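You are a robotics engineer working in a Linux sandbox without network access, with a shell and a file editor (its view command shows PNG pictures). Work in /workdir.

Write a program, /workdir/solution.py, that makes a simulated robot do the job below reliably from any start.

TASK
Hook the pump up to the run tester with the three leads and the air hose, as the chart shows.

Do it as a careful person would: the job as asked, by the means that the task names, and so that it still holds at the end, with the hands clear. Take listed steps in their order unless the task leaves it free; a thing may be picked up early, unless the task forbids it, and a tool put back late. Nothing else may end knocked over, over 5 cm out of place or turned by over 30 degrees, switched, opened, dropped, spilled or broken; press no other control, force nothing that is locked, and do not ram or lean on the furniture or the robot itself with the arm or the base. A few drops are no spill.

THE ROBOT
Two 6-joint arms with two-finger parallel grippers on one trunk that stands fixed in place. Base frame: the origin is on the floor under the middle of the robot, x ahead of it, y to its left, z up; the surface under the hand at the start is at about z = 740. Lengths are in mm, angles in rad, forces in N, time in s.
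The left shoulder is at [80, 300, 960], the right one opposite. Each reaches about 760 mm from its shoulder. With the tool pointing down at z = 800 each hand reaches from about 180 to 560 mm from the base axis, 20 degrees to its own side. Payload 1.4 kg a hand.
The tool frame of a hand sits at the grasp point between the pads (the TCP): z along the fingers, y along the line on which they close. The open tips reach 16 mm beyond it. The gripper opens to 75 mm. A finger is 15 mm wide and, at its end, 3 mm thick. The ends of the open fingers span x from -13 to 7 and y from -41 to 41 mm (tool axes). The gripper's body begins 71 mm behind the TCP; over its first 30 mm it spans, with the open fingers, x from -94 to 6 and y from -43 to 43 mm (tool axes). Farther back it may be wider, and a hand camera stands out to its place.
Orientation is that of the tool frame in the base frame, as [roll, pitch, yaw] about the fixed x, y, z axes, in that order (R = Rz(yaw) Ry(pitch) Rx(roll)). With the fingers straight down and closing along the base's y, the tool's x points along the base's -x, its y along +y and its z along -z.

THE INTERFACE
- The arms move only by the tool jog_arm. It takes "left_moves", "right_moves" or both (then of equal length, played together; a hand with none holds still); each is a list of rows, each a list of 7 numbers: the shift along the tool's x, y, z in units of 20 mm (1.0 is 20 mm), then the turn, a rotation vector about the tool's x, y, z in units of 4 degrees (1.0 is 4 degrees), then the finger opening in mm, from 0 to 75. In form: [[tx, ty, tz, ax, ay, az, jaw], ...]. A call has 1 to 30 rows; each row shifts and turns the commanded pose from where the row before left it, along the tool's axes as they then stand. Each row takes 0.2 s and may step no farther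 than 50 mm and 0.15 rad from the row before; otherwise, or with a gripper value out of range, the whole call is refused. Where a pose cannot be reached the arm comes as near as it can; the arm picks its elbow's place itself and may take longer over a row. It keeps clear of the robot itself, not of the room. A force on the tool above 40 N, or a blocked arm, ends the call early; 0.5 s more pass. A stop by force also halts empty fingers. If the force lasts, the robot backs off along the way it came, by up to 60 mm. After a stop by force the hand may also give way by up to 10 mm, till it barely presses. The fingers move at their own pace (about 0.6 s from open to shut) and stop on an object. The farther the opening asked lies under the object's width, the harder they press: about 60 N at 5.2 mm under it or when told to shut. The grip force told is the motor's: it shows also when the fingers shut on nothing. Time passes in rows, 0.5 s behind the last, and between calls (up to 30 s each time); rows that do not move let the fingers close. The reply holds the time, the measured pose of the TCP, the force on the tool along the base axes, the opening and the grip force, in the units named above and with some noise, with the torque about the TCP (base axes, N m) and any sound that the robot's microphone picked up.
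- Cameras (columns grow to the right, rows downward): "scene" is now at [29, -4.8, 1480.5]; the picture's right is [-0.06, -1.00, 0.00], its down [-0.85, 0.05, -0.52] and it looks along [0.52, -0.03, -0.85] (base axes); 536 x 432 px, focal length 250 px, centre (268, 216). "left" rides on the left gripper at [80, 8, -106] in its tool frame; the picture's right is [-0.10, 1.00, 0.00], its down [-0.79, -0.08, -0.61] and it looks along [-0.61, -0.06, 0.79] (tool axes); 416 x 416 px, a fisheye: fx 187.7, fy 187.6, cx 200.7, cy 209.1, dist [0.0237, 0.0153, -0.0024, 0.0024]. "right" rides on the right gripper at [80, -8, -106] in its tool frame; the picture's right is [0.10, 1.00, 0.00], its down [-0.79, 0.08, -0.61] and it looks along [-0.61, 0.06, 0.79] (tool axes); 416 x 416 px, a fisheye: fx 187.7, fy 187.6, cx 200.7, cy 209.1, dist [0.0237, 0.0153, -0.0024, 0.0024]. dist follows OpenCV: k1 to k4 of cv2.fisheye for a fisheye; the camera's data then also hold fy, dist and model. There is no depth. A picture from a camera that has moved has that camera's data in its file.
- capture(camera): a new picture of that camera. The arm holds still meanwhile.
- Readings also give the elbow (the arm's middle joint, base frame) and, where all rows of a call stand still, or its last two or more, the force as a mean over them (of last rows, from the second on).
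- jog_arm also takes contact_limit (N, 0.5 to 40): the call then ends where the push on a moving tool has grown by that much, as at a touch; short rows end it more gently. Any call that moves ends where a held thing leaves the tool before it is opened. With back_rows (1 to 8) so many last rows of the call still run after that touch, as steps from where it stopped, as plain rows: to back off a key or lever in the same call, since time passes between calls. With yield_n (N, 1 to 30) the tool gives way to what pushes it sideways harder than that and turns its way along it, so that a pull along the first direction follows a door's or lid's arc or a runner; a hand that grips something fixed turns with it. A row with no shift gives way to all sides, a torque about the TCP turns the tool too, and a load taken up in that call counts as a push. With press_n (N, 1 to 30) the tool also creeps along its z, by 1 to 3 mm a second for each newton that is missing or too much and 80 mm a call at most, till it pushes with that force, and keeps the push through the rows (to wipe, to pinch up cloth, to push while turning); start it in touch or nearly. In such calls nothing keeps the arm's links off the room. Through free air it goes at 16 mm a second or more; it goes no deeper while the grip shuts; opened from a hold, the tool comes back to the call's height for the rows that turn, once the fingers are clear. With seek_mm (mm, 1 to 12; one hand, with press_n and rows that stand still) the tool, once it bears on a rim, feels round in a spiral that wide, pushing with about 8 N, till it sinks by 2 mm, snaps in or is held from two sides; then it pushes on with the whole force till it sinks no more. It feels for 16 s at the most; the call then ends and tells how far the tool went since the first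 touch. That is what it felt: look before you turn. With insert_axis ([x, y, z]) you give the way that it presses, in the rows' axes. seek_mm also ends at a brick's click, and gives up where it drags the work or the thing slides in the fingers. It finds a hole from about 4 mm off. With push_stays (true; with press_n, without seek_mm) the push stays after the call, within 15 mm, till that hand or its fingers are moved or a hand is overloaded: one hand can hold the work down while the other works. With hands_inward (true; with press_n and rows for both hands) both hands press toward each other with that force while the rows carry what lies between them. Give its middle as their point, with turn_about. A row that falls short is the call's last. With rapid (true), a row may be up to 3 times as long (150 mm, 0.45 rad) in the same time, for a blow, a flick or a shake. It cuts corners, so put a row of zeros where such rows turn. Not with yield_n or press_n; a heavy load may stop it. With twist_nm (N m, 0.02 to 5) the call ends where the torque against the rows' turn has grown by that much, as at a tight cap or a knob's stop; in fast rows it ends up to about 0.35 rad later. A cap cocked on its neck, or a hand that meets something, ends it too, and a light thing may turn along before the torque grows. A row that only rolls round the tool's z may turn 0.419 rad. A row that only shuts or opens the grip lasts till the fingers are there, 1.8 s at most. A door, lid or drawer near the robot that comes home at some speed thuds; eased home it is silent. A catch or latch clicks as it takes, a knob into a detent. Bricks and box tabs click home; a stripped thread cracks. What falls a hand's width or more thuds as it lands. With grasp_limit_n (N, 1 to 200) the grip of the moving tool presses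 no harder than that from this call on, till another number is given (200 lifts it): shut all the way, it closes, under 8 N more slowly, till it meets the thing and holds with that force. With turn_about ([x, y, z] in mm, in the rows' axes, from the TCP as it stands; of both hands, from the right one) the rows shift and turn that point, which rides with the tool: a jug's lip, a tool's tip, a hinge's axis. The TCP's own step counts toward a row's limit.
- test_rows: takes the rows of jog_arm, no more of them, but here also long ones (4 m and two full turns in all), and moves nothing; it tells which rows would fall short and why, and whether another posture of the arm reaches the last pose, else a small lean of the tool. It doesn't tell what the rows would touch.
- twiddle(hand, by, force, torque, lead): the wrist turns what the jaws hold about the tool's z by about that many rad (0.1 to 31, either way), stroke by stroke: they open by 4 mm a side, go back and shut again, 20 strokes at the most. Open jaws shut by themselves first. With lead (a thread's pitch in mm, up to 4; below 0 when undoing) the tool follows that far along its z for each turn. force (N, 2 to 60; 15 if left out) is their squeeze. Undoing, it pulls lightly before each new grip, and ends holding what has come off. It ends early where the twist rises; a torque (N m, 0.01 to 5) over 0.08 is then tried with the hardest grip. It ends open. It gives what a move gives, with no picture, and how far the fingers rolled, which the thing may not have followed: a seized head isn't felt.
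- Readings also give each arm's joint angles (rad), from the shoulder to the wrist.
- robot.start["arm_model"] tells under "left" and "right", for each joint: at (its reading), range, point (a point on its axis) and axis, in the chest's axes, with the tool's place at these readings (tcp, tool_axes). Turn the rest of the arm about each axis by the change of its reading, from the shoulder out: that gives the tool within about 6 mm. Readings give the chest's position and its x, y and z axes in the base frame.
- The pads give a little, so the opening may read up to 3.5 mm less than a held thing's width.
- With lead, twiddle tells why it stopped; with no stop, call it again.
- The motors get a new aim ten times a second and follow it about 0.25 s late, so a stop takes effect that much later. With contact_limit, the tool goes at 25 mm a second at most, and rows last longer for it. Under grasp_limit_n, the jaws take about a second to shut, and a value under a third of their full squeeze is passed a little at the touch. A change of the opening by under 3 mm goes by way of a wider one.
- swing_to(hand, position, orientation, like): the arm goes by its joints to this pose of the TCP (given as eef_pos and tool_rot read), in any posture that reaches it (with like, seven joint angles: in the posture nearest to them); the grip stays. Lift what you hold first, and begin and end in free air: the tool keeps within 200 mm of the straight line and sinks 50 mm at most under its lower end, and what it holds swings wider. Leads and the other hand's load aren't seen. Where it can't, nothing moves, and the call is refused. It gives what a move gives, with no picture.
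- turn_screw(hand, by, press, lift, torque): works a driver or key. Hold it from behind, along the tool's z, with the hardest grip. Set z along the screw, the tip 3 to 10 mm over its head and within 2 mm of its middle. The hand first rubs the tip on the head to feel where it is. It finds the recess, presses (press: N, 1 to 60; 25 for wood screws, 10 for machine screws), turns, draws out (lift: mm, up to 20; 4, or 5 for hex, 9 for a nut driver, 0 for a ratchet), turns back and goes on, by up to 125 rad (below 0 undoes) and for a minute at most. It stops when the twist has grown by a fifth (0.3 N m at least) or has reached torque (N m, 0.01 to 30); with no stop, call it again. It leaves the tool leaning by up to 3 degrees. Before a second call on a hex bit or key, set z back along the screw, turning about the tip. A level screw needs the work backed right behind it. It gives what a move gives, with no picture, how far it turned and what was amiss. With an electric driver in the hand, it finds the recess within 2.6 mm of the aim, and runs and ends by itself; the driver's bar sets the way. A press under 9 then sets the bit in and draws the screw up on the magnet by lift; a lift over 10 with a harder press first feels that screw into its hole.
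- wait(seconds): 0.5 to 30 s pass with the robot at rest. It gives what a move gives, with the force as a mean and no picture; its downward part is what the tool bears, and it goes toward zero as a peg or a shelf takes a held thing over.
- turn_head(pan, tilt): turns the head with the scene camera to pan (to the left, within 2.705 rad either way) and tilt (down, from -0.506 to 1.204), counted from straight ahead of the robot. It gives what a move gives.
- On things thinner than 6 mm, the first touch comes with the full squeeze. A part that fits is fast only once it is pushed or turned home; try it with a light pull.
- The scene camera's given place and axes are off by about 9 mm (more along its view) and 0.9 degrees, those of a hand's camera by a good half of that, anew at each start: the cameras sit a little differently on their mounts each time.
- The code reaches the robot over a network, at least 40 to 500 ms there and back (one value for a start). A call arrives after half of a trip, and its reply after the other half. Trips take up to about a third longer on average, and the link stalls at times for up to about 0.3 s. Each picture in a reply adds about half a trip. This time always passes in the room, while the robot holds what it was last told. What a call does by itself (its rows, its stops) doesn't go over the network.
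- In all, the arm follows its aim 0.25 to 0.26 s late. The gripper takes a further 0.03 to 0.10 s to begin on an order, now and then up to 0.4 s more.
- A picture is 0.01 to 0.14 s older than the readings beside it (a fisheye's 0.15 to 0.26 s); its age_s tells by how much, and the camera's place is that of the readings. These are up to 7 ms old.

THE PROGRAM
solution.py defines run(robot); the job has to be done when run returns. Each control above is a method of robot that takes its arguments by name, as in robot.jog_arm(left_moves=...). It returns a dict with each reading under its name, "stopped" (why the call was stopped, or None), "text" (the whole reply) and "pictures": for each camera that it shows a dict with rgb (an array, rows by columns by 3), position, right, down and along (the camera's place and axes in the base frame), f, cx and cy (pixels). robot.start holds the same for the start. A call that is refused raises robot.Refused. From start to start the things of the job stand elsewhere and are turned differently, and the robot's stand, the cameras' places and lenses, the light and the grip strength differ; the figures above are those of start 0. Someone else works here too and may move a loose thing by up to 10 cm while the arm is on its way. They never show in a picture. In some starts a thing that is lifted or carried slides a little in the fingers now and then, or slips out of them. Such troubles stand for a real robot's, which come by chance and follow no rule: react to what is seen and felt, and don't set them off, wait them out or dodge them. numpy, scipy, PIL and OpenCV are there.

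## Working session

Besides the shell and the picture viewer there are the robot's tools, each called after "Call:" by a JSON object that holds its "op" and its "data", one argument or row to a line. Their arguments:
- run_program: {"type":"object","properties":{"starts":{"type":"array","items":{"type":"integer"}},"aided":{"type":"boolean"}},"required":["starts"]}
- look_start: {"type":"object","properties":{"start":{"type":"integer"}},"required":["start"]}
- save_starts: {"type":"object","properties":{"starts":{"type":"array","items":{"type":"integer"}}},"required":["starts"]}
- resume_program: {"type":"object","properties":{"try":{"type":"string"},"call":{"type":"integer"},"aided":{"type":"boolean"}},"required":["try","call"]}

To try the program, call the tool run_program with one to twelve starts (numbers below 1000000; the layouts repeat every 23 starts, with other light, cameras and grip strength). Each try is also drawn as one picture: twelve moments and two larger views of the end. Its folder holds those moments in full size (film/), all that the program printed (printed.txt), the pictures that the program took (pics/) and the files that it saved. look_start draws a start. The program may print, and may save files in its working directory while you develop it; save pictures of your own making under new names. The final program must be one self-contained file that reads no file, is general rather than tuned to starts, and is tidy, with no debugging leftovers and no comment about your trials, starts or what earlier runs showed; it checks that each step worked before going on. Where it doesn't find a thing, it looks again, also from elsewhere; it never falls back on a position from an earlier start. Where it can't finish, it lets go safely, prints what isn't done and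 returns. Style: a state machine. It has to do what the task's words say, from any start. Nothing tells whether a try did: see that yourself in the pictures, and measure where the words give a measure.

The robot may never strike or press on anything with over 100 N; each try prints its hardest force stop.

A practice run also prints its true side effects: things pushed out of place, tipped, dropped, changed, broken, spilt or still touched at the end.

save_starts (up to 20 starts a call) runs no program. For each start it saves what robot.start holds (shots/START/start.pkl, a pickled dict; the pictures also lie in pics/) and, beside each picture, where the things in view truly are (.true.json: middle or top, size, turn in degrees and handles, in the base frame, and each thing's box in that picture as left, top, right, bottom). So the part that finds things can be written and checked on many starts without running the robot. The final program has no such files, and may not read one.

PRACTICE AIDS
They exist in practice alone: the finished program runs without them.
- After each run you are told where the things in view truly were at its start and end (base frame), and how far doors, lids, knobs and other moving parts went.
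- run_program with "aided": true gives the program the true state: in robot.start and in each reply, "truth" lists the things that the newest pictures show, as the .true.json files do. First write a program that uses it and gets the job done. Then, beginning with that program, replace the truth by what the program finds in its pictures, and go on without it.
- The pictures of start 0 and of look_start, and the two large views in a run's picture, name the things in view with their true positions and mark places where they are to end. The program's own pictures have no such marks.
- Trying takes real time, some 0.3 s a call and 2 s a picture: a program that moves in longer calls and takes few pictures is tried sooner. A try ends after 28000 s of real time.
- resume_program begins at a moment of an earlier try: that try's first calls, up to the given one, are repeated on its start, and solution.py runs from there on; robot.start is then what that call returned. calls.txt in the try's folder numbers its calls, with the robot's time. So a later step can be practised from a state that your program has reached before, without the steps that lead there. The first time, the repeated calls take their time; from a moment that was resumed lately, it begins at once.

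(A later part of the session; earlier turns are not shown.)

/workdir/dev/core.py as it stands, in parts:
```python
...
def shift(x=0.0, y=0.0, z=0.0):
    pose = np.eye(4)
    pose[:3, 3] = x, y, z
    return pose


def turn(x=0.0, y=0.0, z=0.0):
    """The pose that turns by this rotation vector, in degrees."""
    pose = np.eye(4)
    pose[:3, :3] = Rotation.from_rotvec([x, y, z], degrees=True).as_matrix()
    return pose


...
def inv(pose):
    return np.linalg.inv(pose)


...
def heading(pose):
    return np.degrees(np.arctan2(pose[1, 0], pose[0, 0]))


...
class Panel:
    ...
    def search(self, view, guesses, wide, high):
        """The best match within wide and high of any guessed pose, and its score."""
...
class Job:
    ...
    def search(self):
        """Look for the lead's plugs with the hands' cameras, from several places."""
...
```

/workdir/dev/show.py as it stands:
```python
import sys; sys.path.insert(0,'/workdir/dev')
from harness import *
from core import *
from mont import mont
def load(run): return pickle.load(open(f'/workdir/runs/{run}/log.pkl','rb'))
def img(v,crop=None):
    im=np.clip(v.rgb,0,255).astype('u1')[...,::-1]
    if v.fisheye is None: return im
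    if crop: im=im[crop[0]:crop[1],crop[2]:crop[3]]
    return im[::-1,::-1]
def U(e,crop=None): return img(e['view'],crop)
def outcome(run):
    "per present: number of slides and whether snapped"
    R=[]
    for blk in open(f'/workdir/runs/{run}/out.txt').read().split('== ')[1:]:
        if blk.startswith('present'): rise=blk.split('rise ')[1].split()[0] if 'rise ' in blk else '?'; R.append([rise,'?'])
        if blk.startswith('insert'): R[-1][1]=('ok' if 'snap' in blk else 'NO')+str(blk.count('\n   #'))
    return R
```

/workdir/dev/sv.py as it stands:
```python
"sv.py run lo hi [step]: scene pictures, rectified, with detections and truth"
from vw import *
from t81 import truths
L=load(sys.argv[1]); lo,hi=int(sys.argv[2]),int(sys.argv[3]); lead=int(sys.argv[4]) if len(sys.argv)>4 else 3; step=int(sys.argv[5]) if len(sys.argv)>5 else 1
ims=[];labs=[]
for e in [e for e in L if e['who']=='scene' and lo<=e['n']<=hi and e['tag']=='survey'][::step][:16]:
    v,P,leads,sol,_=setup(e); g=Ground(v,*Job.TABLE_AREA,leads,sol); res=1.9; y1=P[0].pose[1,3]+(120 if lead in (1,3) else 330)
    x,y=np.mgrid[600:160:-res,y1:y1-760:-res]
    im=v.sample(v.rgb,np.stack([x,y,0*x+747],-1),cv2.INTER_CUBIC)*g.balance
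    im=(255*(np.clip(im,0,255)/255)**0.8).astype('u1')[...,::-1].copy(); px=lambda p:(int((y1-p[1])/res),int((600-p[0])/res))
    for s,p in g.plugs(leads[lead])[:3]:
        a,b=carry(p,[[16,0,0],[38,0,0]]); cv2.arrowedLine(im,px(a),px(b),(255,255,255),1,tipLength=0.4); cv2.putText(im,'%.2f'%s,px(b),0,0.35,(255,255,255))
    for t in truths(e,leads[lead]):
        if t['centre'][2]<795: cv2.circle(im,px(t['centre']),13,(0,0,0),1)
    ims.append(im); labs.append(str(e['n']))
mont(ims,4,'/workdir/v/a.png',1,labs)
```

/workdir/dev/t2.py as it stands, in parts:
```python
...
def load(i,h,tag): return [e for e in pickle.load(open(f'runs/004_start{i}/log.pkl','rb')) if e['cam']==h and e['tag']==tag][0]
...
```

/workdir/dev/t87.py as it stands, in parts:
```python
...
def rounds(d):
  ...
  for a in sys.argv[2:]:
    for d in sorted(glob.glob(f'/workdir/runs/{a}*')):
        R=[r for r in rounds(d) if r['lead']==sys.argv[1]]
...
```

```bash
cd /workdir/dev; cat vw.py | head -60; cat pm.py | head -30; awk '/^== survey #817/,/^== survey #908/' ../runs/033_start100/out.txt | cut -c1-170 | head -90
```

```text
"vw.py run n1 n2 ... : ortho views with detections"
import sys; sys.path.insert(0,'/workdir/dev')
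from show import *
def setup(e):
    v=e['view']; v.rgb=v.rgb.astype('f4'); v.free=v.free.astype('f4')
    P=make_panels()
    for p,q in zip(P,e['panels']): p.pose=q
    leads=make_leads(*P)
    for l,pl in zip(leads,e['plugged']): l.plugged={P[i] for i in pl}
    sol=[(p.pose,p.solids) for p in P]+[(l.socket(p),[(-38,0,-8,8,-8,8)]) for l in leads for p in l.plugged]
    return v,P,leads,sol,[l for l in leads if l.name==e['lead']][0]
def ortho(e,c,R=150,res=0.75,say=True,lead=None):
    v,P,leads,sol,own=setup(e); lead=leads[lead] if lead is not None else own
    g=Ground(v,np.subtract(c,300),np.add(c,300),leads,sol); D=g.plugs(lead)
    x,y=np.mgrid[c[0]+R:c[0]-R:-res,c[1]+R:c[1]-R:-res]
    im=v.sample(v.rgb,np.stack([x,y,0*x+747],-1),cv2.INTER_CUBIC)*g.balance
    im=(255*(np.clip(im,0,255)/255)**0.8).astype('u1')[...,::-1].copy()
    px=lambda p:(int((c[1]+R-p[1])/res),int((c[0]+R-p[0])/res))
    for s,p in D:
        a,b=carry(p,[[16,0,0],[28,0,0]]); cv2.arrowedLine(im,px(a),px(b),(255,255,255),1,tipLength=0.4); cv2.putText(im,'%.2f'%s,px(b),0,0.4,(255,255,255))
    for s,p in D[:2]:
        for q in g.trail(lead,p): cv2.circle(im,px(q[:2,3]),1,(0,0,255),-1)
    if say: print(e['n'],e['tag'],e['who'],'eye',v.pose[:3,3].round(),[(round(s,2),pstr(p)) for s,p in D])
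    return im
if __name__=='__main__':
    ims=[];labs=[]
    for a in sys.argv[1:]:
        if '_start' in a: L=load(a); continue
        f=a.split(','); e=min(L,key=lambda e:abs(e['n']-int(f[0])-0.1))
        if len(f)==1:
            im=U(e)
            if e['who']=='scene': im=cv2.resize(im[130:338,160:368],None,fx=2,fy=2,interpolation=cv2.INTER_CUBIC)
            ims.append(cv2.resize(im,(400,400)))
        else:
            R=int(f[3]) if len(f)>3 else 150; ims.append(ortho(e,(float(f[1]),float(f[2])),R,R/200))
        labs.append(f"{e['n']} {e['tag']} {e['who']}")
    mont(ims,3,'/workdir/v/a.png',1,labs)
"pm.py run n... : montage of the program's own pictures"
import sys,glob,cv2,numpy as np
d='/workdir/runs/'+sys.argv[1]; T=[]
for n in sys.argv[2:]:
    f=glob.glob(f'{d}/pics/{int(n):03d}_*.png')[0]; im=cv2.imread(f)
    if 'scene' in f: im=im[120:300,170:350]
    else: im=im[30:350,50:370]
    im=(255*(cv2.resize(im,(390,390),interpolation=cv2.INTER_CUBIC)/255)**0.75).astype('u1'); cv2.putText(im,f.split('/')[-1],(3,14),0,0.5,(0,255,255),1); T.append(im)
while len(T)%4: T.append(0*T[0])
cv2.imwrite('/workdir/v/a.png',np.vstack([np.hstack(T[i:i+4]) for i in range(0,len(T),4)]))
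== survey #817 t=2187 real=1703 air hose
  aim air hose [476.5 -292.7 748.0 | 49.0 0.0 0.0] right
== inspect #819 t=2190 real=1706 air hose
  plan plug right cost 3 plug [462.1 -295.4 748.0 | 50.0 0.0 0.0] open 31 lean 49 gx -24.1 -> OUT
   true d [12.6 15.6  0. ] z 748.0 yaw 140.0 tilt 90
== pick #821 t=2195 real=1709 air hose
   came [ 0.  -2.6  0.4]
   came [-0.6  0.4 -0.8]
   < 825 jog_arm {'contact_limit': 7} ["stopped in row 8 (right hand): the force on the tool changed by as much as was asked; the commanded pose now lies on the row's lin
  touch [ 1.   1.3 -1.6] [-0.4 -0.3  0.2]
  pressed [ 0.3  0.9 -2.4]
  grip (0,) 13.9 59.3 [ 0.6 -1.5 -2.5] [0.7, -1.1, 3.5]
  opening 13.9 grasp [-24.8 0.0 7.8 | 180.0 48.7 180.0]
== lift #827 t=2211 real=1713 air hose
== bring #829 t=2215 real=1716 air hose
== measure #831 t=2245 real=1736 air hose
   came [-2.4  5.4  1.7]
  held z-1.5/p0
  match 0.96
  match 0.96
  socket [481.1 121.2 799.8 | -1.6 0.0 0.0] d [-1.1  1.8 -0.6] true d [ 0.  11.2  2. ] z 803.0 yaw 91.0 tilt 90
== enter #833 t=2248 real=1740 air hose
   settled [-23.7 0.4 -0.1 | 0.1 0.2 -0.0]
   #835 bear [-3  0  1] 0 -> [-12.6 3.1 -2.1 | 1.2 1.6 -0.7] [-4.3, -1.7, 0.6] 13.6 []
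   #836 bear [-10.6   3.1  -2.1] 5 -> [-11.5 2.5 -1.8 | 0.6 1.2 -0.4] [-5.9, -0.8, 0.9] 13.6 []
   #837 bear [-9.5  2.5 -1.8] 9 -> [-9.6 1.0 -1.0 | 0.4 0.6 -0.6] [-9.8, 0.0, 2.1] 13.6 []
== withdraw #837 t=2256 real=1749 air hose
== measure #838 t=2257 real=1751 air hose
   came [-3.1  0.8  3.9]
  held z-2.0/p0
  match 0.96
  match 0.96
  socket [481.0 121.2 800.0 | -1.6 0.0 0.0] d [-1.2  1.8 -0.3] true d [-0.1 10.3  2.5] z 805.0 yaw 90.0 tilt 90
== enter #840 t=2260 real=1754 air hose
   settled [-23.9 0.4 1.9 | 0.2 0.1 -0.1]
   #842 bear [-3.   0.   2.5] 0 -> [-12.4 1.9 -1.3 | 1.0 1.5 -0.6] [-3.3, -2.3, 0.9] 13.6 []
   #843 bear [-10.4   1.9  -1.3] 5 -> [-11.4 1.1 -1.9 | 0.5 1.2 -0.3] [-5.5, -0.6, 0.5] 13.6 []
   #844 bear [-9.4  1.1 -1.9] 9 -> [-9.7 -0.4 -1.6 | 0.3 0.5 -0.3] [-11.4, -1.2, 0.3] 13.6 []
== withdraw #844 t=2268 real=1762 air hose
== measure #845 t=2270 real=1764 air hose
   came [-3.4  1.1  4.2]
  held z-2.2/p0
  match 0.95
  match 0.95
  socket [480.7 121.0 799.9 | -1.6 0.0 0.0] d [-1.4  1.6 -0.4] true d [ 0.7 11.2  3.2] z 806.0 yaw 92.0 tilt 96
== enter #847 t=2272 real=1768 air hose
   settled [-23.0 0.5 -0.3 | -0.2 -0.0 -0.1]
   settled [-22.5 0.1 2.4 | 0.3 -0.1 -0.1]
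   settled [-23.6 -0.0 -0.1 | -0.0 -0.0 -0.0]
   #851 bear [-3  0  1] 0 -> [-12.3 1.6 -3.5 | 1.0 1.4 -0.8] [-4.0, -2.3, 0.5] 13.4 []
   #852 bear [-10.3   1.6  -3.5] 5 -> [-11.1 0.7 -3.4 | 0.4 0.8 -0.5] [-5.6, -1.3, 1.0] 13.4 []
   #853 bear [-9.1  0.7 -3.4] 9 -> [-9.4 -1.0 -2.7 | 0.1 0.6 -0.3] [-9.6, 1.7, 1.4] 13.4 []
== withdraw #853 t=2286 real=1782 air hose
== measure #854 t=2288 real=1784 air hose
   came [-4.6  1.5  4.2]
  held z-2.5/p0
  match 0.94
  match 0.94
  socket [481.4 120.8 799.9 | -1.6 0.0 0.0] d [-0.8  1.4 -0.4] true d [-0.1 10.9  3.4] z 806.0 yaw 94.0 tilt 102
== enter #856 t=2290 real=1787 air hose
   settled [-21.9 0.2 -0.9 | -0.2 -0.2 -0.0]
   settled [-23.4 -0.3 1.8 | 0.3 0.2 0.2]
   #859 bear [-3  0  1] 0 -> [-12.9 3.4 -2.2 | 1.2 0.9 -0.8] [-4.4, -3.0, 1.7] 13.4 []
   #860 bear [-10.9   3.4  -2.2] 5 -> [-11.3 1.8 -1.6 | 0.2 0.4 -0.8] [-7.4, -1.4, 2.1] 13.4 []
   #861 bear [-9.3  1.8 -1.6] 9 -> [-10.7 1.3 -1.4 | 0.1 0.3 -0.7] [-11.6, -1.9, 1.8] 13.4 []
== withdraw #861 t=2301 real=1798 air hose
== measure #862 t=2302 real=1800 air hose
   came [-4.9  1.1  3.6]
  held z1.0/p14
   came [-11.2  15.1  22.2]
  held z-3.5/p-16
  match 0.86
  match 0.86
  socket [483.1 117.6 797.2 | -1.6 0.0 0.0] d [ 1.  -1.7 -3.1] true d [-0.8 13.9  6.3] z 826.0 yaw 105.0 tilt 122
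== enter #866 t=2309 real=1808 air hose
   settled [-16.5 -8.8 -21.7 | -2.2 0.6 2.4]
   settled [-18.0 -4.7 -1.0 | -0.4 -0.0 0.2]
   settled [-22.8 -1.2 0.8 | -0.2 0.0 -0.3]
   #870 bear [-3  0  1] 0 -> [-13.2 2.0 -5.7 | 0.9 0.9 -1.1] [-4.1, -1.9, 0.7] 13.4 []
   #871 bear [-11.2   2.   -5.7] 5 -> [-11.9 1.2 -5.5 | 0.6 0.8 -0.7] [-6.8, -1.2, 1.8] 13.4 []
   #872 bear [-9.9  1.2 -5.5] 9 -> [-9.8 -0.1 -5.4 | 0.1 0.4 -0.6] [-9.9, -2.0, 1.5] 13.4 []
== withdraw #872 t=2322 real=1824 air hose
== measure #873 t=2324 real=1826 air hose
   came [-5.  -2.1  2. ]
  held z-1.8/p0
  match 0.96
  match 0.96
  socket [481.2 121.0 800.2 | -1.6 0.0 0.0] d [-0.9  1.6 -0.2] true d [-0.  10.6  2. ] z 800.0 yaw 90.0 tilt 89
== enter #875 t=2327 real=1830 air hose
   settled [-24.3 1.4 0.7 | -0.1 0.3 -0.4]
```

```bash
cd /workdir/dev; ls ../runs/033_start100/pics | awk -F_ '$1>=590 && $1<=1299' | tr '\n' ' '; python3 vw.py 033_start100 606 833 840 856 925 1082 1232 1260 1280
```

```text
1003_left.json 1003_left.png 1013_left.json 1013_left.png 1023_left.json 1023_left.png 1035_left.json 1035_left.png 1047_left.json 1047_left.png 1055_scene.json 1055_scene.png 1058_left.json 1058_left.png 1060_left.json 1060_left.png 1062_left.json 1062_left.png 1066_right.json 1066_right.png 1070_left.json 1070_left.png 1085_scene.json 1085_scene.png 1088_right.json 1088_right.png 1104_scene.json 1104_scene.png 1106_right.json 1106_right.png 1120_scene.json 1120_scene.png 1122_right.json 1122_right.png 1134_right.json 1134_right.png 1147_right.json 1147_right.png 1159_right.json 1159_right.png 1171_right.json 1171_right.png 1179_right.json 1179_right.png 1181_right.json 1181_right.png 1191_right.json 1191_right.png 1201_right.json 1201_right.png 1203_right.json 1203_right.png 1213_right.json 1213_right.png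 1231_scene.json 1231_scene.png 1234_left.json 1234_left.png 1248_scene.json 1248_scene.png 1251_left.json 1251_left.png 1255_right.json 1255_right.png 1270_scene.json 1270_scene.png 1273_left.json 1273_left.png 1283_left.json 1283_left.png 594_left.json 594_left.png 604_scene.json 604_scene.png 606_right.json 606_right.png 610_left.json 610_left.png 631_scene.json 631_scene.png 634_left.json 634_left.png 636_left.json 636_left.png 647_left.json 647_left.png 659_left.json 659_left.png 671_left.json 671_left.png 679_left.json 679_left.png 686_left.json 686_left.png 696_left.json 696_left.png 709_left.json 709_left.png 720_left.json 720_left.png 740_scene.json 740_scene.png 743_left.json 743_left.png 747_right.json 747_right.png 762_scene.json 762_scene.png 765_left.json 765_left.png 769_right.json 769_right.png 779_scene.json 779_scene.png 781_right.json 781_right.png 788_scene.json 788_scene.png 790_right.json 790_right.png 802_scene.json 802_scene.png 804_right.json 804_right.png 813_scene.json 813_scene.png 816_left.json 816_left.png 820_right.json 820_right.png 834_scene.json 834_scene.png 836_right.json 836_right.png 846_scene.json 846_scene.png 848_right.json 848_right.png 855_scene.json 855_scene.png 857_right.json 857_right.png 870_scene.json 870_scene.png 872_right.json 872_right.png 884_right.json 884_right.png 891_right.json 891_right.png 898_right.json 898_right.png 907_right.json 907_right.png 916_right.json 916_right.png 918_right.json 918_right.png 927_right.json 927_right.png 934_right.json 934_right.png 946_right.json 946_right.png 962_scene.json 962_scene.png 964_left.json 964_left.png 973_left.json 973_left.png 993_left.json 993_left.png 
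```

View /workdir/v/a.png

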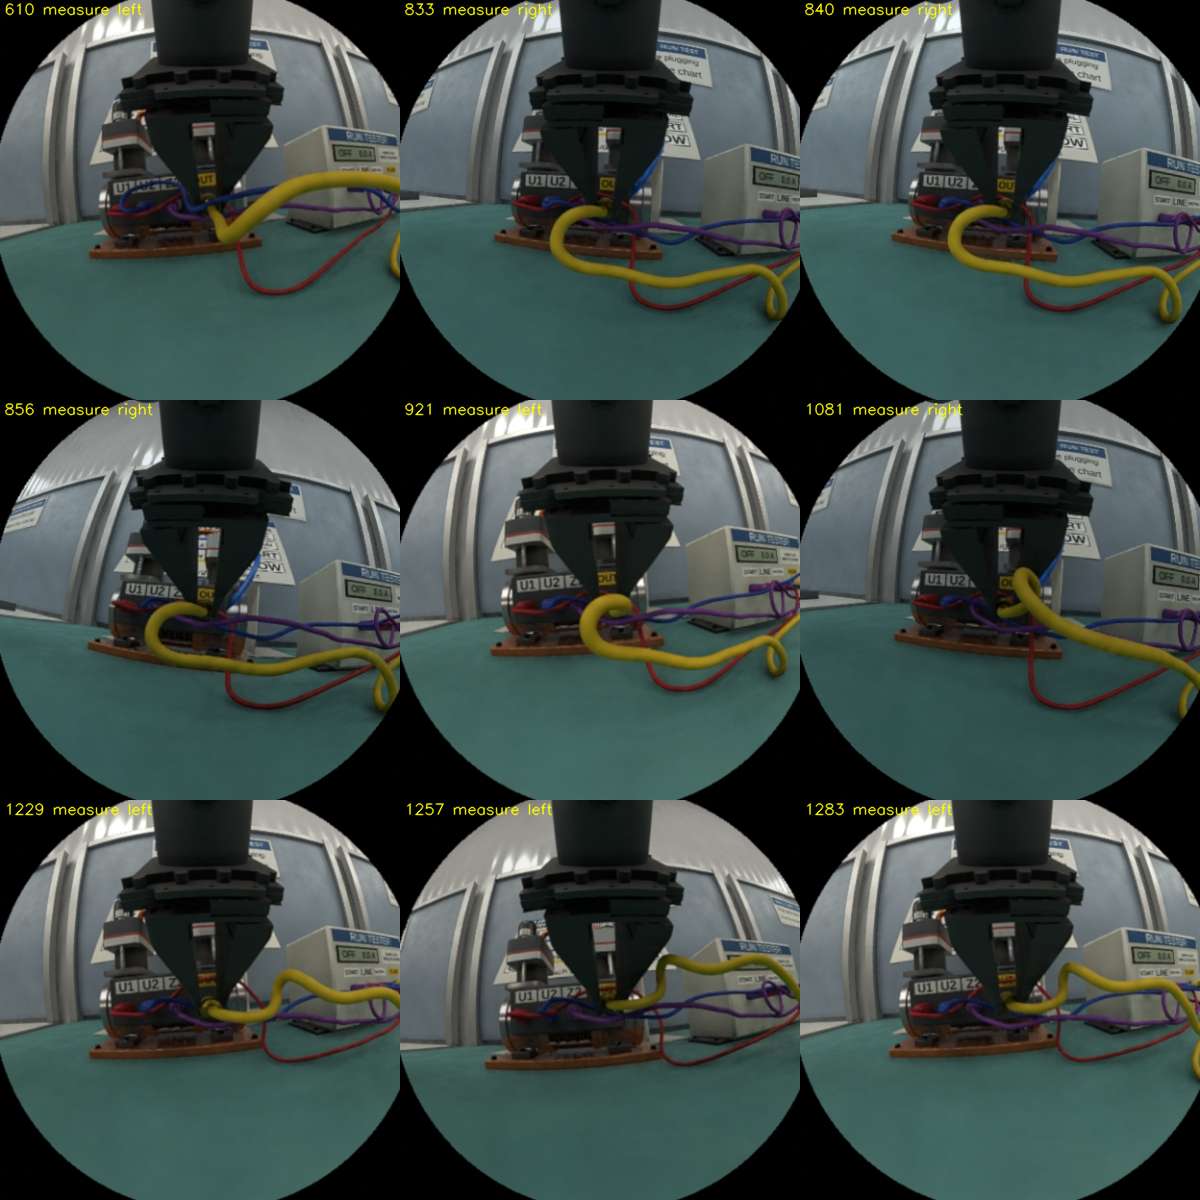

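```bash
cd /workdir/dev; cat harness.py | head -60; python3 - <<'E'
from harness import *
from core import *
st,log=pickle.load(open('/workdir/runs/033_start100/calls.pkl','rb'))
print(st.keys()); print(log[70][0],log[70][1].keys(),log[70][2].keys())
print([t for t in st['truth'] if 'plug' in t['name']][:3])
print([t for t in st['truth'] if 'plug' not in t['name']])
print(st['arm_model']['left']['range'])
E
```

```text
import os; os.environ['OPENBLAS_NUM_THREADS']='1'
import sys,pickle,warnings,time,traceback; warnings.simplefilter('ignore')
import numpy as np
np.set_printoptions(suppress=True,linewidth=220,precision=1)
def pstr(T):
    from scipy.spatial.transform import Rotation
    return f"[{T[0,3]:.1f} {T[1,3]:.1f} {T[2,3]:.1f} | {' '.join('%.1f'%a for a in Rotation.from_matrix(T[:3,:3]).as_euler('ZYX',degrees=True))}]"
class Spy:
    def __init__(s,robot):
        s.robot=robot; s.start=robot.start; s.Refused=robot.Refused; s.log=[]; s.n=0; s.truth={}; s.eat(robot.start); s.npic=0; s.t=0
    def eat(s,r):
        if r.get('truth'): s.truth=r['truth']
    def __getattr__(s,k):
        f=getattr(s.robot,k)
        def g(**kw):
            r=f(**kw); s.last=r; s.n+=1; s.eat(r); s.t=r.get('t',s.t)
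            if k=='capture': s.npic+=1
            s.log.append((k,kw,{a:b for a,b in r.items() if a not in ('pictures','truth')}))
            extra=[l for l in r['text'].split('\n') if not l.startswith(('t:','left_','right_','chest','head','left joints allow','right joints allow','stops so far'))]
            if k!='capture' and (r['stopped'] or extra): print('   <',s.n,k,{a:b for a,b in kw.items() if 'moves' not in a},extra)
            return r
        return g
def tri(spy,name):
    return [t for t in spy.truth if t['name']==name]
dict_keys(['stopped', 'text', 't', 'left_eef_pos', 'left_tool_rot', 'left_force', 'left_wrist_torque', 'left_opening', 'left_grasp_force', 'left_joint angles', 'left_elbow', 'right_eef_pos', 'right_tool_rot', 'right_force', 'right_wrist_torque', 'right_opening', 'right_grasp_force', 'right_joint angles', 'right_elbow', 'chest position', 'chest axes', 'head pan, tilt', 'truth', 'arm_model'])
jog_arm dict_keys(['left_moves', 'contact_limit']) dict_keys(['stopped', 'text', 't', 'left_eef_pos', 'left_tool_rot', 'left_force', 'left_wrist_torque', 'left_opening', 'left_grasp_force', 'left_joint angles', 'left_elbow', 'right_eef_pos', 'right_tool_rot', 'right_force', 'right_wrist_torque', 'right_opening', 'right_grasp_force', 'right_joint angles', 'right_elbow', "left joints allow a turn about the tool's z of", 'chest position', 'chest axes', 'head pan, tilt'])
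[{'name': 'red plug', 'centre': [365.0, 98.0, 746.0], 'size': [13.0, 13.0, 50.0], 'yaw': 28.0, 'tilt': 90, 'foot_top_z': [738.0, 754.0]}, {'name': 'red plug', 'centre': [404.0, 118.0, 746.0], 'size': [13.0, 13.0, 50.0], 'yaw': 28.0, 'tilt': 90, 'foot_top_z': [738.0, 754.0]}, {'name': 'blue plug', 'centre': [237.0, -187.0, 746.0], 'size': [13.0, 13.0, 50.0], 'yaw': 36.0, 'tilt': 90, 'foot_top_z': [738.0, 754.0]}]
[{'name': 'red test lead', 'centre': [318.0, 233.0, 743.0], 'corners': [[355.0, 118.0, 746.0], [393.0, 139.0, 746.0], [281.0, 330.0, 742.0], [257.0, 314.0, 742.0]], 'top_z': 746.0}, {'name': 'blue test lead', 'centre': [338.0, -288.0, 743.0], 'corners': [[385.0, -378.0, 742.0], [409.0, -359.0, 742.0], [286.0, -179.0, 746.0], [250.0, -206.0, 746.0]], 'top_z': 746.0}, {'name': 'purple test lead', 'centre': [391.0, 395.0, 743.0], 'corners': [[371.0, 276.0, 746.0], [415.0, 277.0, 746.0], [404.0, 503.0, 742.0], [375.0, 500.0, 742.0]], 'top_z': 746.0}, {'name': 'yellow air hose', 'centre': [438.0, -213.0, 744.0], 'corners': [[482.0, -313.0, 743.0], [507.0, -295.0, 743.0], [399.0, -100.0, 747.0], [361.0, -122.0, 747.0]], 'top_z': 748.0}, {'name': 'finished twin pump', 'centre': [537.0, 172.0, 859.0], 'size': [204.0, 114.0, 215.0], 'yaw': -90.0, 'tilt': 0, 'foot_top_z': [752.0, 967.0]}]
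[[-2.58309, 3.01942], [-1.53589, 2.05949], [0.0, 0.0], [0.03491, 3.05433], [-1.53589, 1.53589], [0.03491, 3.10669], [-2.05949, 2.05949]]
```

```bash
cd /workdir/dev; cat > t90.py <<'E'
"winding of each lead by odometry"
from harness import *
from core import *
from t87 import rounds
import glob,re
w=lambda a:(a+180)%360-180
def ang(v): return np.degrees(np.arctan2(v[1],v[0]))
def reading(r,arm):
    P=shift(*r[arm+'_eef_pos']); P[:3,:3]=Rotation.from_euler('xyz',r[arm+'_tool_rot']).as_matrix(); return P
class Wd:
    def __init__(s,ends):
        s.e=ends; s.phi=ang(ends[1][:2]-ends[0][:2]); s.W=w(ends[0][2]-s.phi-180)+w(ends[1][2]-s.phi); s.fixed=[]
    def go(s,i,p):
        s.W+=w(p[2]-s.e[i][2]); s.e[i]=np.array(p); phi=ang(s.e[1][:2]-s.e[0][:2]); s.W-=2*w(phi-s.phi); s.phi=phi
def wind(d):
    st,log=pickle.load(open(d+'/calls.pkl','rb')); A=rounds(d); out={}
    for lead,nm in (('air','hose'),('red','red'),('blue','blue'),('purple','purple')):
        R=[r for r in A if r['lead']==lead]
        pl=[t for t in st['truth'] if 'plug' in t['name'] and nm in t['name']]; cb=[t for t in st['truth'] if 'plug' not in t['name'] and nm in t['name']]
        if len(pl)<2 or not cb or not R: continue
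        ends=[]
        for t in pl:
            h=t['yaw']-90; away=ang(np.subtract(t['centre'],cb[0]['centre']))
            if abs(w(h-away))>90: h+=180
            ends.append(np.r_[t['centre'][:2],h])
        M=Wd(ends); seq=[('',M.W,None)]
        for r in R:
            if r['kind'] in ('plug','move') and '== lift' in r['blk']:
                c=r['plug'].copy(); i=min([k for k in (0,1) if k not in M.fixed] or [0],key=lambda k:np.linalg.norm(M.e[k][:2]-c[:2])); M.go(i,c); r['W0']=M.W
                n=int(re.search(r'== lift #(\d+)',r['blk'])[1]); arm=r['arm']; P=reading(log[n-1][2],arm); G=inv(P)@shift(c[0],c[1],P[2,3])@turn(z=c[2])
                while n<len(log):
                    k,kw,rep=log[n]; n+=1
                    if k!='jog_arm' or arm+'_moves' not in kw: continue
                    rows=kw[arm+'_moves']
                    if rows[0][6]>0: break
                    m=re.search(r'stopped in row (\d+)',rep['stopped'] or '')
                    for row in rows[:int(m[1])-1 if m else None]:
                        P=P@shift(*np.multiply(row[:3],20))@turn(*np.multiply(row[3:6],4)); Q=P@G; M.go(i,[*Q[:2,3],heading(Q)])
                    P=reading(rep,arm); Q=P@G; M.go(i,[*Q[:2,3],heading(Q)])
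                if r['ok']: M.fixed.append(i)
                r['W1']=M.W
                seq.append((('*' if r['ok'] else r['kind'][0]),M.W,r))
            else: seq.append(('u' if r['kind']=='pull' and '== lift' in r['blk'] else '.',None,r))
        out[lead]=seq
    return out
if __name__=='__main__':
  for a in sys.argv[1:]:
    for d in sorted(glob.glob(f'/workdir/runs/{a}*')):
        for lead,seq in wind(d).items():
            print(d[-12:],lead[:3],' '.join(k+('%.1f'%(W/360) if W is not None else '') for k,W,_ in seq))
E
python3 t90.py 031 033
```

```text
/031_start71 air -0.0 *-1.0 *-1.0
/031_start71 red 0.0 *1.1 m1.5 *1.0
/031_start71 blu 0.0 m-0.7 *-1.9 m-2.2 *-2.0
/031_start71 pur -0.0 *-1.5 m-1.5 *-2.0
/031_start72 air -0.0 m0.2 *0.2 . u *1.0
/031_start72 red -0.0 *0.4 m0.6 *-0.0
/031_start72 blu 0.0 *-1.1 u m-0.8 u u u m-0.6 *0.0
/031_start72 pur -0.0 m-1.3 *-1.8 m-1.2 m-1.2 u *-2.0
/031_start75 air -0.0 m-0.7 *-0.9 *-0.0
/031_start75 red -0.0 *0.0 u *-0.0
/031_start75 blu 0.1 m0.1 *-0.3 m-1.0 *-0.0
/031_start75 pur 0.0 . u u *-0.4 m-1.8 *-2.0
/031_start76 air -0.0 . u *-0.6 . . . m-0.2 *-1.0
/031_start76 red -0.0 m-0.0 *0.1 u m0.2 *-0.0
/031_start76 blu 0.0 *-0.3 m-0.5 *0.0
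/031_start76 pur -0.0 m-0.1 *-0.5 m-1.0 *-2.0
/031_start79 air 0.0 *-1.0 m-1.5 . *-1.0
/031_start79 red -0.0 m0.2 *0.2 m0.8 *0.0
/031_start79 blu 0.0 m1.3 *1.0 m0.9 *1.0
/031_start79 pur -0.0 m-0.7 *0.1 m0.3 u *0.0
/031_start80 air 0.0 *-1.0 m-1.9 m-1.6 *-1.0
/031_start80 red -0.0 *1.1 u m0.6 u p0.2 u m0.3 u u . p0.1 u m0.6 *-0.0
/031_start80 blu -0.0 m1.4 *1.3 *1.0
/031_start80 pur 0.0 m0.5 *1.2 u m1.1 m1.1 m1.7 m1.8 *1.0
/031_start81 air 0.0 m-1.6 *-1.8 u . . m-1.7 u u . u m-1.8 . . m-1.6 p-1.6 . . . . . . . . p-1.7 p-1.7 u . . . . . . .
/031_start81 red -0.1 m-0.4 m-0.7 *-0.3 u u u m-0.7 *-1.0
/031_start81 blu 0.0 *-1.2 m-1.3 *-1.0
/031_start82 air 0.0 *1.5 . m1.0 p2.0 *2.0
/031_start82 red -0.0 m0.0 *0.2 m0.4 *-0.0
/031_start82 blu -0.0 *-0.4 m-0.4 *0.0
/031_start82 pur -0.0 u *-0.3 m-1.0 *-1.0
/031_start84 air -0.0 *-1.1 m-1.3 *-1.0
/031_start84 red -0.0 m-0.2 *0.1 m-0.4 m-0.4 u u u m-1.3 . . . m-1.2 m-1.0 *-2.0
/031_start84 blu 0.0 *-0.5 u m0.0 m0.4 p0.0 *1.0
/031_start84 pur -0.0 m-0.1 *0.6 *0.0
/031_start86 air -0.0 *-1.1 *-1.0
/031_start86 red -0.0 m-0.0 u u *0.0 *0.0
/031_start86 blu 0.0 *-0.3 m-0.9 m-1.0 . m-0.9 m-0.6 u . *0.0
/031_start86 pur -0.0 m-0.1 m-1.1 m-0.8 *-0.7 *-1.0
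/031_start88 air -0.0 u *-0.8 . m-1.2 . m-1.0 u u m-0.8 u p-0.0 . . u p-0.1 p-0.2 u p-0.2 . p-0.4 . . p-0.4 p-0.3 . . . . .
/031_start88 red -0.0 *1.0 m1.2 *1.0
/031_start88 blu 0.0 m-0.6 *-1.0 m-1.9 . . *-1.0
/031_start88 pur -0.0 u *-0.3 m-0.9 *0.0
/031_start91 air 0.0 m-0.6 *-1.0 m-1.2 *-1.0
/031_start91 red -0.0 *0.2 m0.3 *-0.0
/031_start91 blu -0.0 *-0.2 m-0.5 . . u p-0.3 m-0.7 m-0.6 m-0.6 m-0.6 *0.0
/031_start91 pur 0.0 u *1.1 m1.9 m0.8 u *-0.0
033_start100 air -0.0 m-0.7 m-0.9 *-0.9 m-1.0 . u . . . . p-0.5 p-0.8 u . . . . u . . u p-0.9 p0.0 u m-0.9 u p-0.9 m-0.5 m-0.9 *0.0
033_start100 red 0.0 p-0.2 *0.1 *-0.0
033_start100 blu -0.0 . . u m0.0 *-0.2 u m0.0 m0.4 u *1.0
033_start100 pur -0.0 *-0.5 *-1.0
033_start102 air 0.0 *-0.0 m-0.2 *0.0
033_start102 red -0.0 m0.2 *0.2 m-0.3 m-0.9 m-0.6 u m-0.5 . u u p-0.4 u u u m0.8 u u m-0.2 *-1.0
033_start102 blu 0.0 m1.3 *1.0 m0.8 *1.0
033_start102 pur -0.0 m0.1 m-1.3 *-1.9 u *-2.0
033_start103 air 0.0 *-1.0 m-1.1 *-1.0
033_start103 red -0.0 m0.6 m2.1 *2.3 u *2.0
033_start103 blu -0.0 m1.4 *1.3 *1.0
033_start103 pur 0.0 m0.5 *1.2 u u u m1.7 *1.0
033_start104 air 0.0 m-1.6 *-1.9 . . m-1.0 . m-1.5 . . . . . m-1.7 . . . . m-1.5 . . . . . . u m-1.5 m-1.8 m-1.5 p-1.9 . . . . . . . u m-1.4 m-1.7 m-1.9 u u u m-1.6 m-1.9 u . m-1.6 u m-1.8 . .
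033_start104 red -0.1 m-0.4 m-0.8 *-0.3 *-1.0
033_start104 blu 0.0 *-1.2 m-1.0 *-1.0
033_start105 air 0.0 *1.5 p1.7 m1.8 . . u m1.1 . . . . . . *2.0
033_start105 red -0.0 m0.0 *0.2 m0.4 *-0.0
033_start105 blu -0.0 *-0.4 m-0.9 u *0.0
033_start105 pur -0.0 m-0.0 *-0.4 m-1.6 m-1.9 m-1.5 *-2.0
033_start106 air -0.0 *-1.1 m-2.0 p-1.4 *-1.0
033_start106 red -0.0 *0.5 *0.0
033_start106 blu -0.0 . . m-0.4 u *-0.9 m-2.0 *-1.0
033_start106 pur -0.0 m-2.0 *-2.6 m-3.2 *-4.0
033_start107 air -0.0 *-1.1 m-1.2 *-1.0
033_start107 red -0.0 m0.2 *0.1 m-0.5 *-1.0
033_start107 blu 0.0 *-0.5 . u u m0.1 *1.0
033_start107 pur -0.0 m-0.1 *0.6 *0.0
033_start108 air -0.0 *-1.1 m-1.9 m-1.7 . m-1.4 p-1.6 *-1.0
033_start108 red -0.0 m-0.1 *0.2 m-0.3 m-0.5 m-0.7 *-1.0
033_start108 blu -0.0 u m0.2 p0.1 *-0.2 m0.0 *1.0
033_start108 pur -0.0 *-1.3 *-2.0
033_start111 air -0.0 u u u m-0.6 *-0.8 *-1.0
033_start111 red -0.0 *1.0 m0.5 u u *-0.0
033_start111 blu 0.0 . . m-0.4 *-0.0 u m-0.9 *-0.0
033_start111 pur -0.0 u *0.1 u u m0.1 *0.0
033_start112 air -0.0 m0.5 *-0.0 m-0.4 *-0.0
033_start112 red -0.0 *0.1 *0.0
033_start112 blu 0.0 m-1.6 *-2.3 u m-1.9 *-1.0
033_start112 pur 0.0 *-0.1 *-1.0
033_start114 air 0.0 m1.0 *1.9 *2.0
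033_start114 red -0.0 *1.2 m1.3 *1.0
033_start114 blu -0.0 m0.0 *-0.2 m-0.7 *-0.0
033_start114 pur 0.0 m-1.3 u p-0.2 *0.1 m0.0 *0.0
/033_start97 air -0.0 m0.1 *-0.4 m0.2 *0.0
/033_start97 red -0.0 *1.2 p1.8 *1.0
/033_start97 blu -0.0 m-0.0 *-0.9 u *-1.0
/033_start97 pur -0.0 *-1.3 *-2.0
```

```bash
cd /workdir/dev; cat > t91.py <<'E'
from t90 import *
rows=[]
for a in sys.argv[1:]:
    for d in sorted(glob.glob(f'/workdir/runs/{a}*')):
        try: Wn=wind(d)
        except Exception as e: continue
        for lead,seq in Wn.items():
            k=[i for i,s in enumerate(seq) if s[0]=='*']
            if k: rows.append((lead=='air',abs(seq[k[0]][1])/360,len(seq)-1-k[0],k[0],abs([s[1] for s in seq if s[1] is not None][-1])/360))
X=np.array(rows,float)
for h in (1,0):
    S=X[X[:,0]==h]; print('hose' if h else 'lead',len(S),'first %.2f second %.2f endW %.2f'%(S[:,3].mean(),S[:,2].mean(),S[:,4].mean()),np.bincount(S[:,4].round().astype(int)))
    for lo,hi in ((0,.35),(.35,.7),(.7,1.35),(1.35,9)):
        m=(S[:,1]>=lo)&(S[:,1]<hi); print('  ',hi,m.sum(),'%.1f'%S[m,2].mean(),np.sort(S[m,2]).astype(int)[-25:])
E
python3 t91.py 02 031 033
```

```text
hose 49 first 2.06 second 5.92 endW 0.87 [12 31  6]
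   0.35 9 4.1 [ 1  1  1  2  2  2  2  3 23]
   0.7 4 2.8 [1 2 3 5]
   1.35 29 4.2 [ 1  1  1  1  2  2  2  2  2  2  2  2  2  3  3  3  3  4  5  5  5  6  6 27 27]
   9 7 17.0 [ 1  4  4 13 16 31 50]
lead 147 first 1.89 second 3.20 endW 0.84 [58 57 30  1  1]
   0.35 61 3.5 [ 3  3  3  3  3  3  3  4  4  4  4  4  4  5  5  5  8  8  9 10 11 12 12 12 17]
   0.7 28 2.7 [ 1  1  1  1  1  1  1  1  1  2  2  2  2  2  2  2  2  3  3  4  4  5  5  8 15]
   1.35 42 3.0 [ 2  2  2  2  2  2  2  2  2  2  3  3  3  4  4  4  4  4  5  5  6  6  7 12 13]
   9 16 3.4 [ 0  2  2  2  2  2  2  2  3  3  3  3  4  5  6 14]
```

```bash
cd /workdir/dev; python3 - <<'E'
s=open('t90.py').read()
a=s.index('class Wd'); b=s.index('def wind')
s=s[:a]+'''class Wd:
    def __init__(s,ends):
        s.e=ends; s.up=0; s.L=s.bend(0); s.fixed=[]
    def bend(s,i):
        phi=ang(s.e[i][:2]-s.e[1-i][:2]); return w(s.e[i][2]-phi)-w(s.e[1-i][2]-phi-180)
    @property
    def W(s):
        if not s.fixed: return s.L-s.bend(s.up)
        return s.L-(180 if s.pump else -180)
    def switch(s,i):
        if i!=s.up: s.L+=s.bend(i)-s.bend(s.up); s.up=i
    def go(s,i,p):
        s.switch(i); s.L+=w(p[2]-s.e[i][2]); s.e[i]=np.array(p)
'''+s[b:]
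s=s.replace("if r['ok']: M.fixed.append(i)","""if r['ok']:
                    if not M.fixed: M.switch(1-i); M.pump=bool(re.search('-> (U1|U2|Z2|OUT)',r['blk']))
                    M.fixed.append(i)""")
open('t90.py','w').write(s)
E
python3 t91.py 02 031 033; python3 t90.py 02 031 033 2>&1| grep ' air ' | cut -c1-200
```

```text
hose 49 first 2.06 second 5.92 endW 0.73 [15 32  2]
   0.35 13 6.4 [ 1  1  1  1  2  2  2  2  4  4 13 23 27]
   0.7 3 3.0 [2 3 4]
   1.35 31 6.3 [ 1  1  2  2  2  2  2  2  2  2  3  3  3  3  3  5  5  5  5  6  6 16 27 31 50]
   9 2 1.5 [1 2]
lead 147 first 1.89 second 3.20 endW 0.74 [69 52 21  5]
   0.35 76 3.3 [ 3  3  3  3  3  3  4  4  4  4  4  4  5  5  5  5  8  8  9 10 11 12 12 14 17]
   0.7 11 3.6 [1 2 2 2 2 3 4 5 5 6 8]
   1.35 43 3.3 [ 2  2  2  2  2  2  2  2  2  2  2  3  3  4  4  4  4  4  4  5  7 12 12 13 15]
   9 17 2.4 [1 1 1 1 1 1 1 2 2 2 2 2 3 4 5 6 6]
```

```bash
cd /workdir/dev; sed -i "s/        for lead,seq in wind(d).items():/        if not os.path.exists(d+'\/calls.pkl'): continue\n        for lead,seq in wind(d).items():/" t90.py; python3 t90.py 02 031 033 2>&1| grep -E ' air |Error' | cut -c1-200; python3 brief.py 033_start104 | head -14 | cut -c1-150; python3 sv.py 033_start104 50 330
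```

```text
s/024_start0 air 0.0 . .
/024_start10 air 0.0 . .
/024_start11 air 0.0 . . . .
/024_start13 air 0.0 . . . . . . . . . .
/024_start19 air 0.0 . . . . . . . .
s/024_start2 air 0.0 . .
s/024_start3 air 0.0 . . .
s/024_start5 air 0.0 . . . . . . . . . . . .
s/024_start6 air 0.0 . . . .
s/024_start7 air 0.0 . . . . .
s/024_start8 air 0.0 . . . . . . . . . . . . . . . .
/027_start10 air 0.0 *-0.7 m-1.1 p-1.2 . p-1.2 *-1.0
/027_start14 air 0.0 *-0.8 . u m-1.2 u *-1.0
/027_start15 air 0.0 *-0.7 m-1.0 . p-0.9 m-0.8 *-1.0
/027_start16 air 0.0 *-0.8 m-1.2 m-1.1 m-1.2 u p-0.9 *-1.0
/027_start18 air 0.0 *-0.8 *-1.0
/027_start20 air 0.0 . . *-0.7 p-0.9 p-0.9 *-1.0
/027_start21 air 0.0 *-0.8 m-1.0 *-1.0
/027_start22 air 0.0 m1.0 *0.3 *-0.0
s/027_start5 air 0.0 . u u u u p-0.0 m0.0 *0.3 m-0.0 m-0.1 . u u m-0.2 p-0.2 . m-0.1 m-0.1 . m-0.2 . m-0.2 . m-0.1 . m-0.2 . m-0.2 u p-0.2 m-0.1
s/027_start7 air 0.0 . u *-0.7 *-1.0
s/027_start8 air 0.0 . m0.0 *0.9 *1.0
s/027_start9 air 0.0 m-0.0 *0.1 *-0.0
/028_start15 air 0.0 *-0.7 m-1.1
/029_start25 air 0.0 *-0.7 m-0.9 *-1.0
/029_start27 air 0.0 *-0.8 *-1.0
/029_start28 air 0.0 *-0.7 m-1.1 u m-1.1 *-1.0
/029_start30 air 0.0 u *-0.7 m-1.0 *-1.0
/029_start31 air 0.0 m-1.0 m-1.0 *0.1 m-0.2 *-0.0
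/029_start33 air 0.0 . . . . . . . . . . . u m-0.0 *-0.7 m-0.1 m0.0 *0.0
/029_start35 air 0.0 m0.0 *1.1 . m1.0 . . . u m0.9 m0.8 . u . p0.8 m0.8 . m0.8 *1.0
/029_start36 air 0.0 *0.3 . m-0.2 p0.0 *0.0
/029_start38 air 0.0 *0.3 m-0.1 *-0.0
/029_start40 air 0.0 *-0.8 p-0.8 *-1.0
/029_start42 air 0.0 u m-0.0 *0.2 m0.9 *1.0
/029_start43 air 0.0 m-1.0 *-1.9 *-2.0
/031_start71 air 0.0 *-0.7 *-1.0
/031_start72 air 0.0 m-0.0 *1.1 . u *1.0
/031_start75 air 0.0 m-1.0 *0.1 *-0.0
/031_start76 air 0.0 . u *-0.7 . . . m-0.8 *-1.0
/031_start79 air 0.0 *-0.7 m-1.2 . *-1.0
/031_start80 air 0.0 *-0.7 m-1.2 m-1.2 *-1.0
/031_start81 air 0.0 m-0.0 *1.1 u . . m0.9 u u . u m0.8 . . m0.8 p0.8 . . . . . . . . p0.8 p0.8 u . . . . . . .
/031_start82 air 0.0 *0.3 . m-0.2 p0.0 *0.0
/031_start84 air 0.0 *-0.7 m-1.1 *-1.0
/031_start86 air 0.0 *-0.8 *-1.0
/031_start88 air 0.0 u *-0.8 . m-1.1 . m-0.9 u u m-0.2 u p-0.0 . . u p-0.1 p-0.1 u p-0.1 . p-0.1 . . p-0.2 p-0.1 . . . . .
/031_start91 air 0.0 m-0.0 *-0.8 m-1.0 *-1.0
033_start100 air 0.0 m-1.0 m-1.0 *0.1 m0.0 . u . . . . p-0.2 p-0.2 u . . . . u . . u p-0.2 p-0.0 u m-0.2 u p-0.2 m-0.2 m-0.2 *-0.0
033_start102 air 0.0 *0.3 m-0.0 *-0.0
033_start103 air 0.0 *-0.7 m-1.0 *-1.0
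033_start104 air 0.0 m0.0 *1.1 . . m1.1 . m0.8 . . . . . m0.9 . . . . m1.0 . . . . . . u m0.9 m0.8 m0.9 p0.8 . . . . . . . u m0.8 m0.8 m0.8 u u u m0.8 m0.8 u . m0.9 u m0.8 . .
033_start105 air 0.0 *0.3 p-0.2 m-0.1 . . u m-0.2 . . . . . . *0.0
033_start106 air 0.0 *-0.8 m-1.2 p-1.2 *-1.0
033_start107 air 0.0 *-0.7 m-1.1 *-1.0
033_start108 air 0.0 *-0.8 m-1.2 m-1.2 . m-1.2 p-1.1 *-1.0
033_start111 air 0.0 u u u m-1.0 *-0.8 *-1.0
033_start112 air 0.0 m-1.0 *-1.9 m-2.1 *-2.0
033_start114 air 0.0 m1.0 *0.3 *-0.0
/033_start97 air 0.0 m0.0 *-0.7 m-0.0 *-0.0
##### 033_start104
#58 hose move R110 (489,-124,117) l-20>(478,-350,30) o15
#75 purp plug L6 (563,383,-76)>Z2 o11 <out of reach> OK15
#104 purp plug L37 (621,427,27)>START o11 miss9(1,5,1) OK18
#137 hose plug R-5 (478,-226,75)>FLOW o14 OK15
#163 hose !! inspect: no plug of the air hose lies here hose (288,-240,116) R
#168 hose !! inspect: no plug of the air hose lies here hose (372,-227,27) R
#173 hose move R56 (465,-330,15) l25>(450,105,30) o14
#189 hose pull L113 (394,-2,72) l-25>(282,0,72) !! pick: the fingers shut to 0.3 mm
#210 hose move R152 (418,32,68) l0>(338,0,-60) o14
#231 blue plug R-4 (374,-28,79)>NEUTRAL o11 OK12
#257 blue move R37 (420,-33,82) l25>(450,105,30) o10
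#275 blue plug L-8 (451,104,39)>U2 o11 miss0(1,2,1) miss0(1,2,1) OK12
#325 red move L45 (378,335,-123) l20>(394,280,60) o11
```

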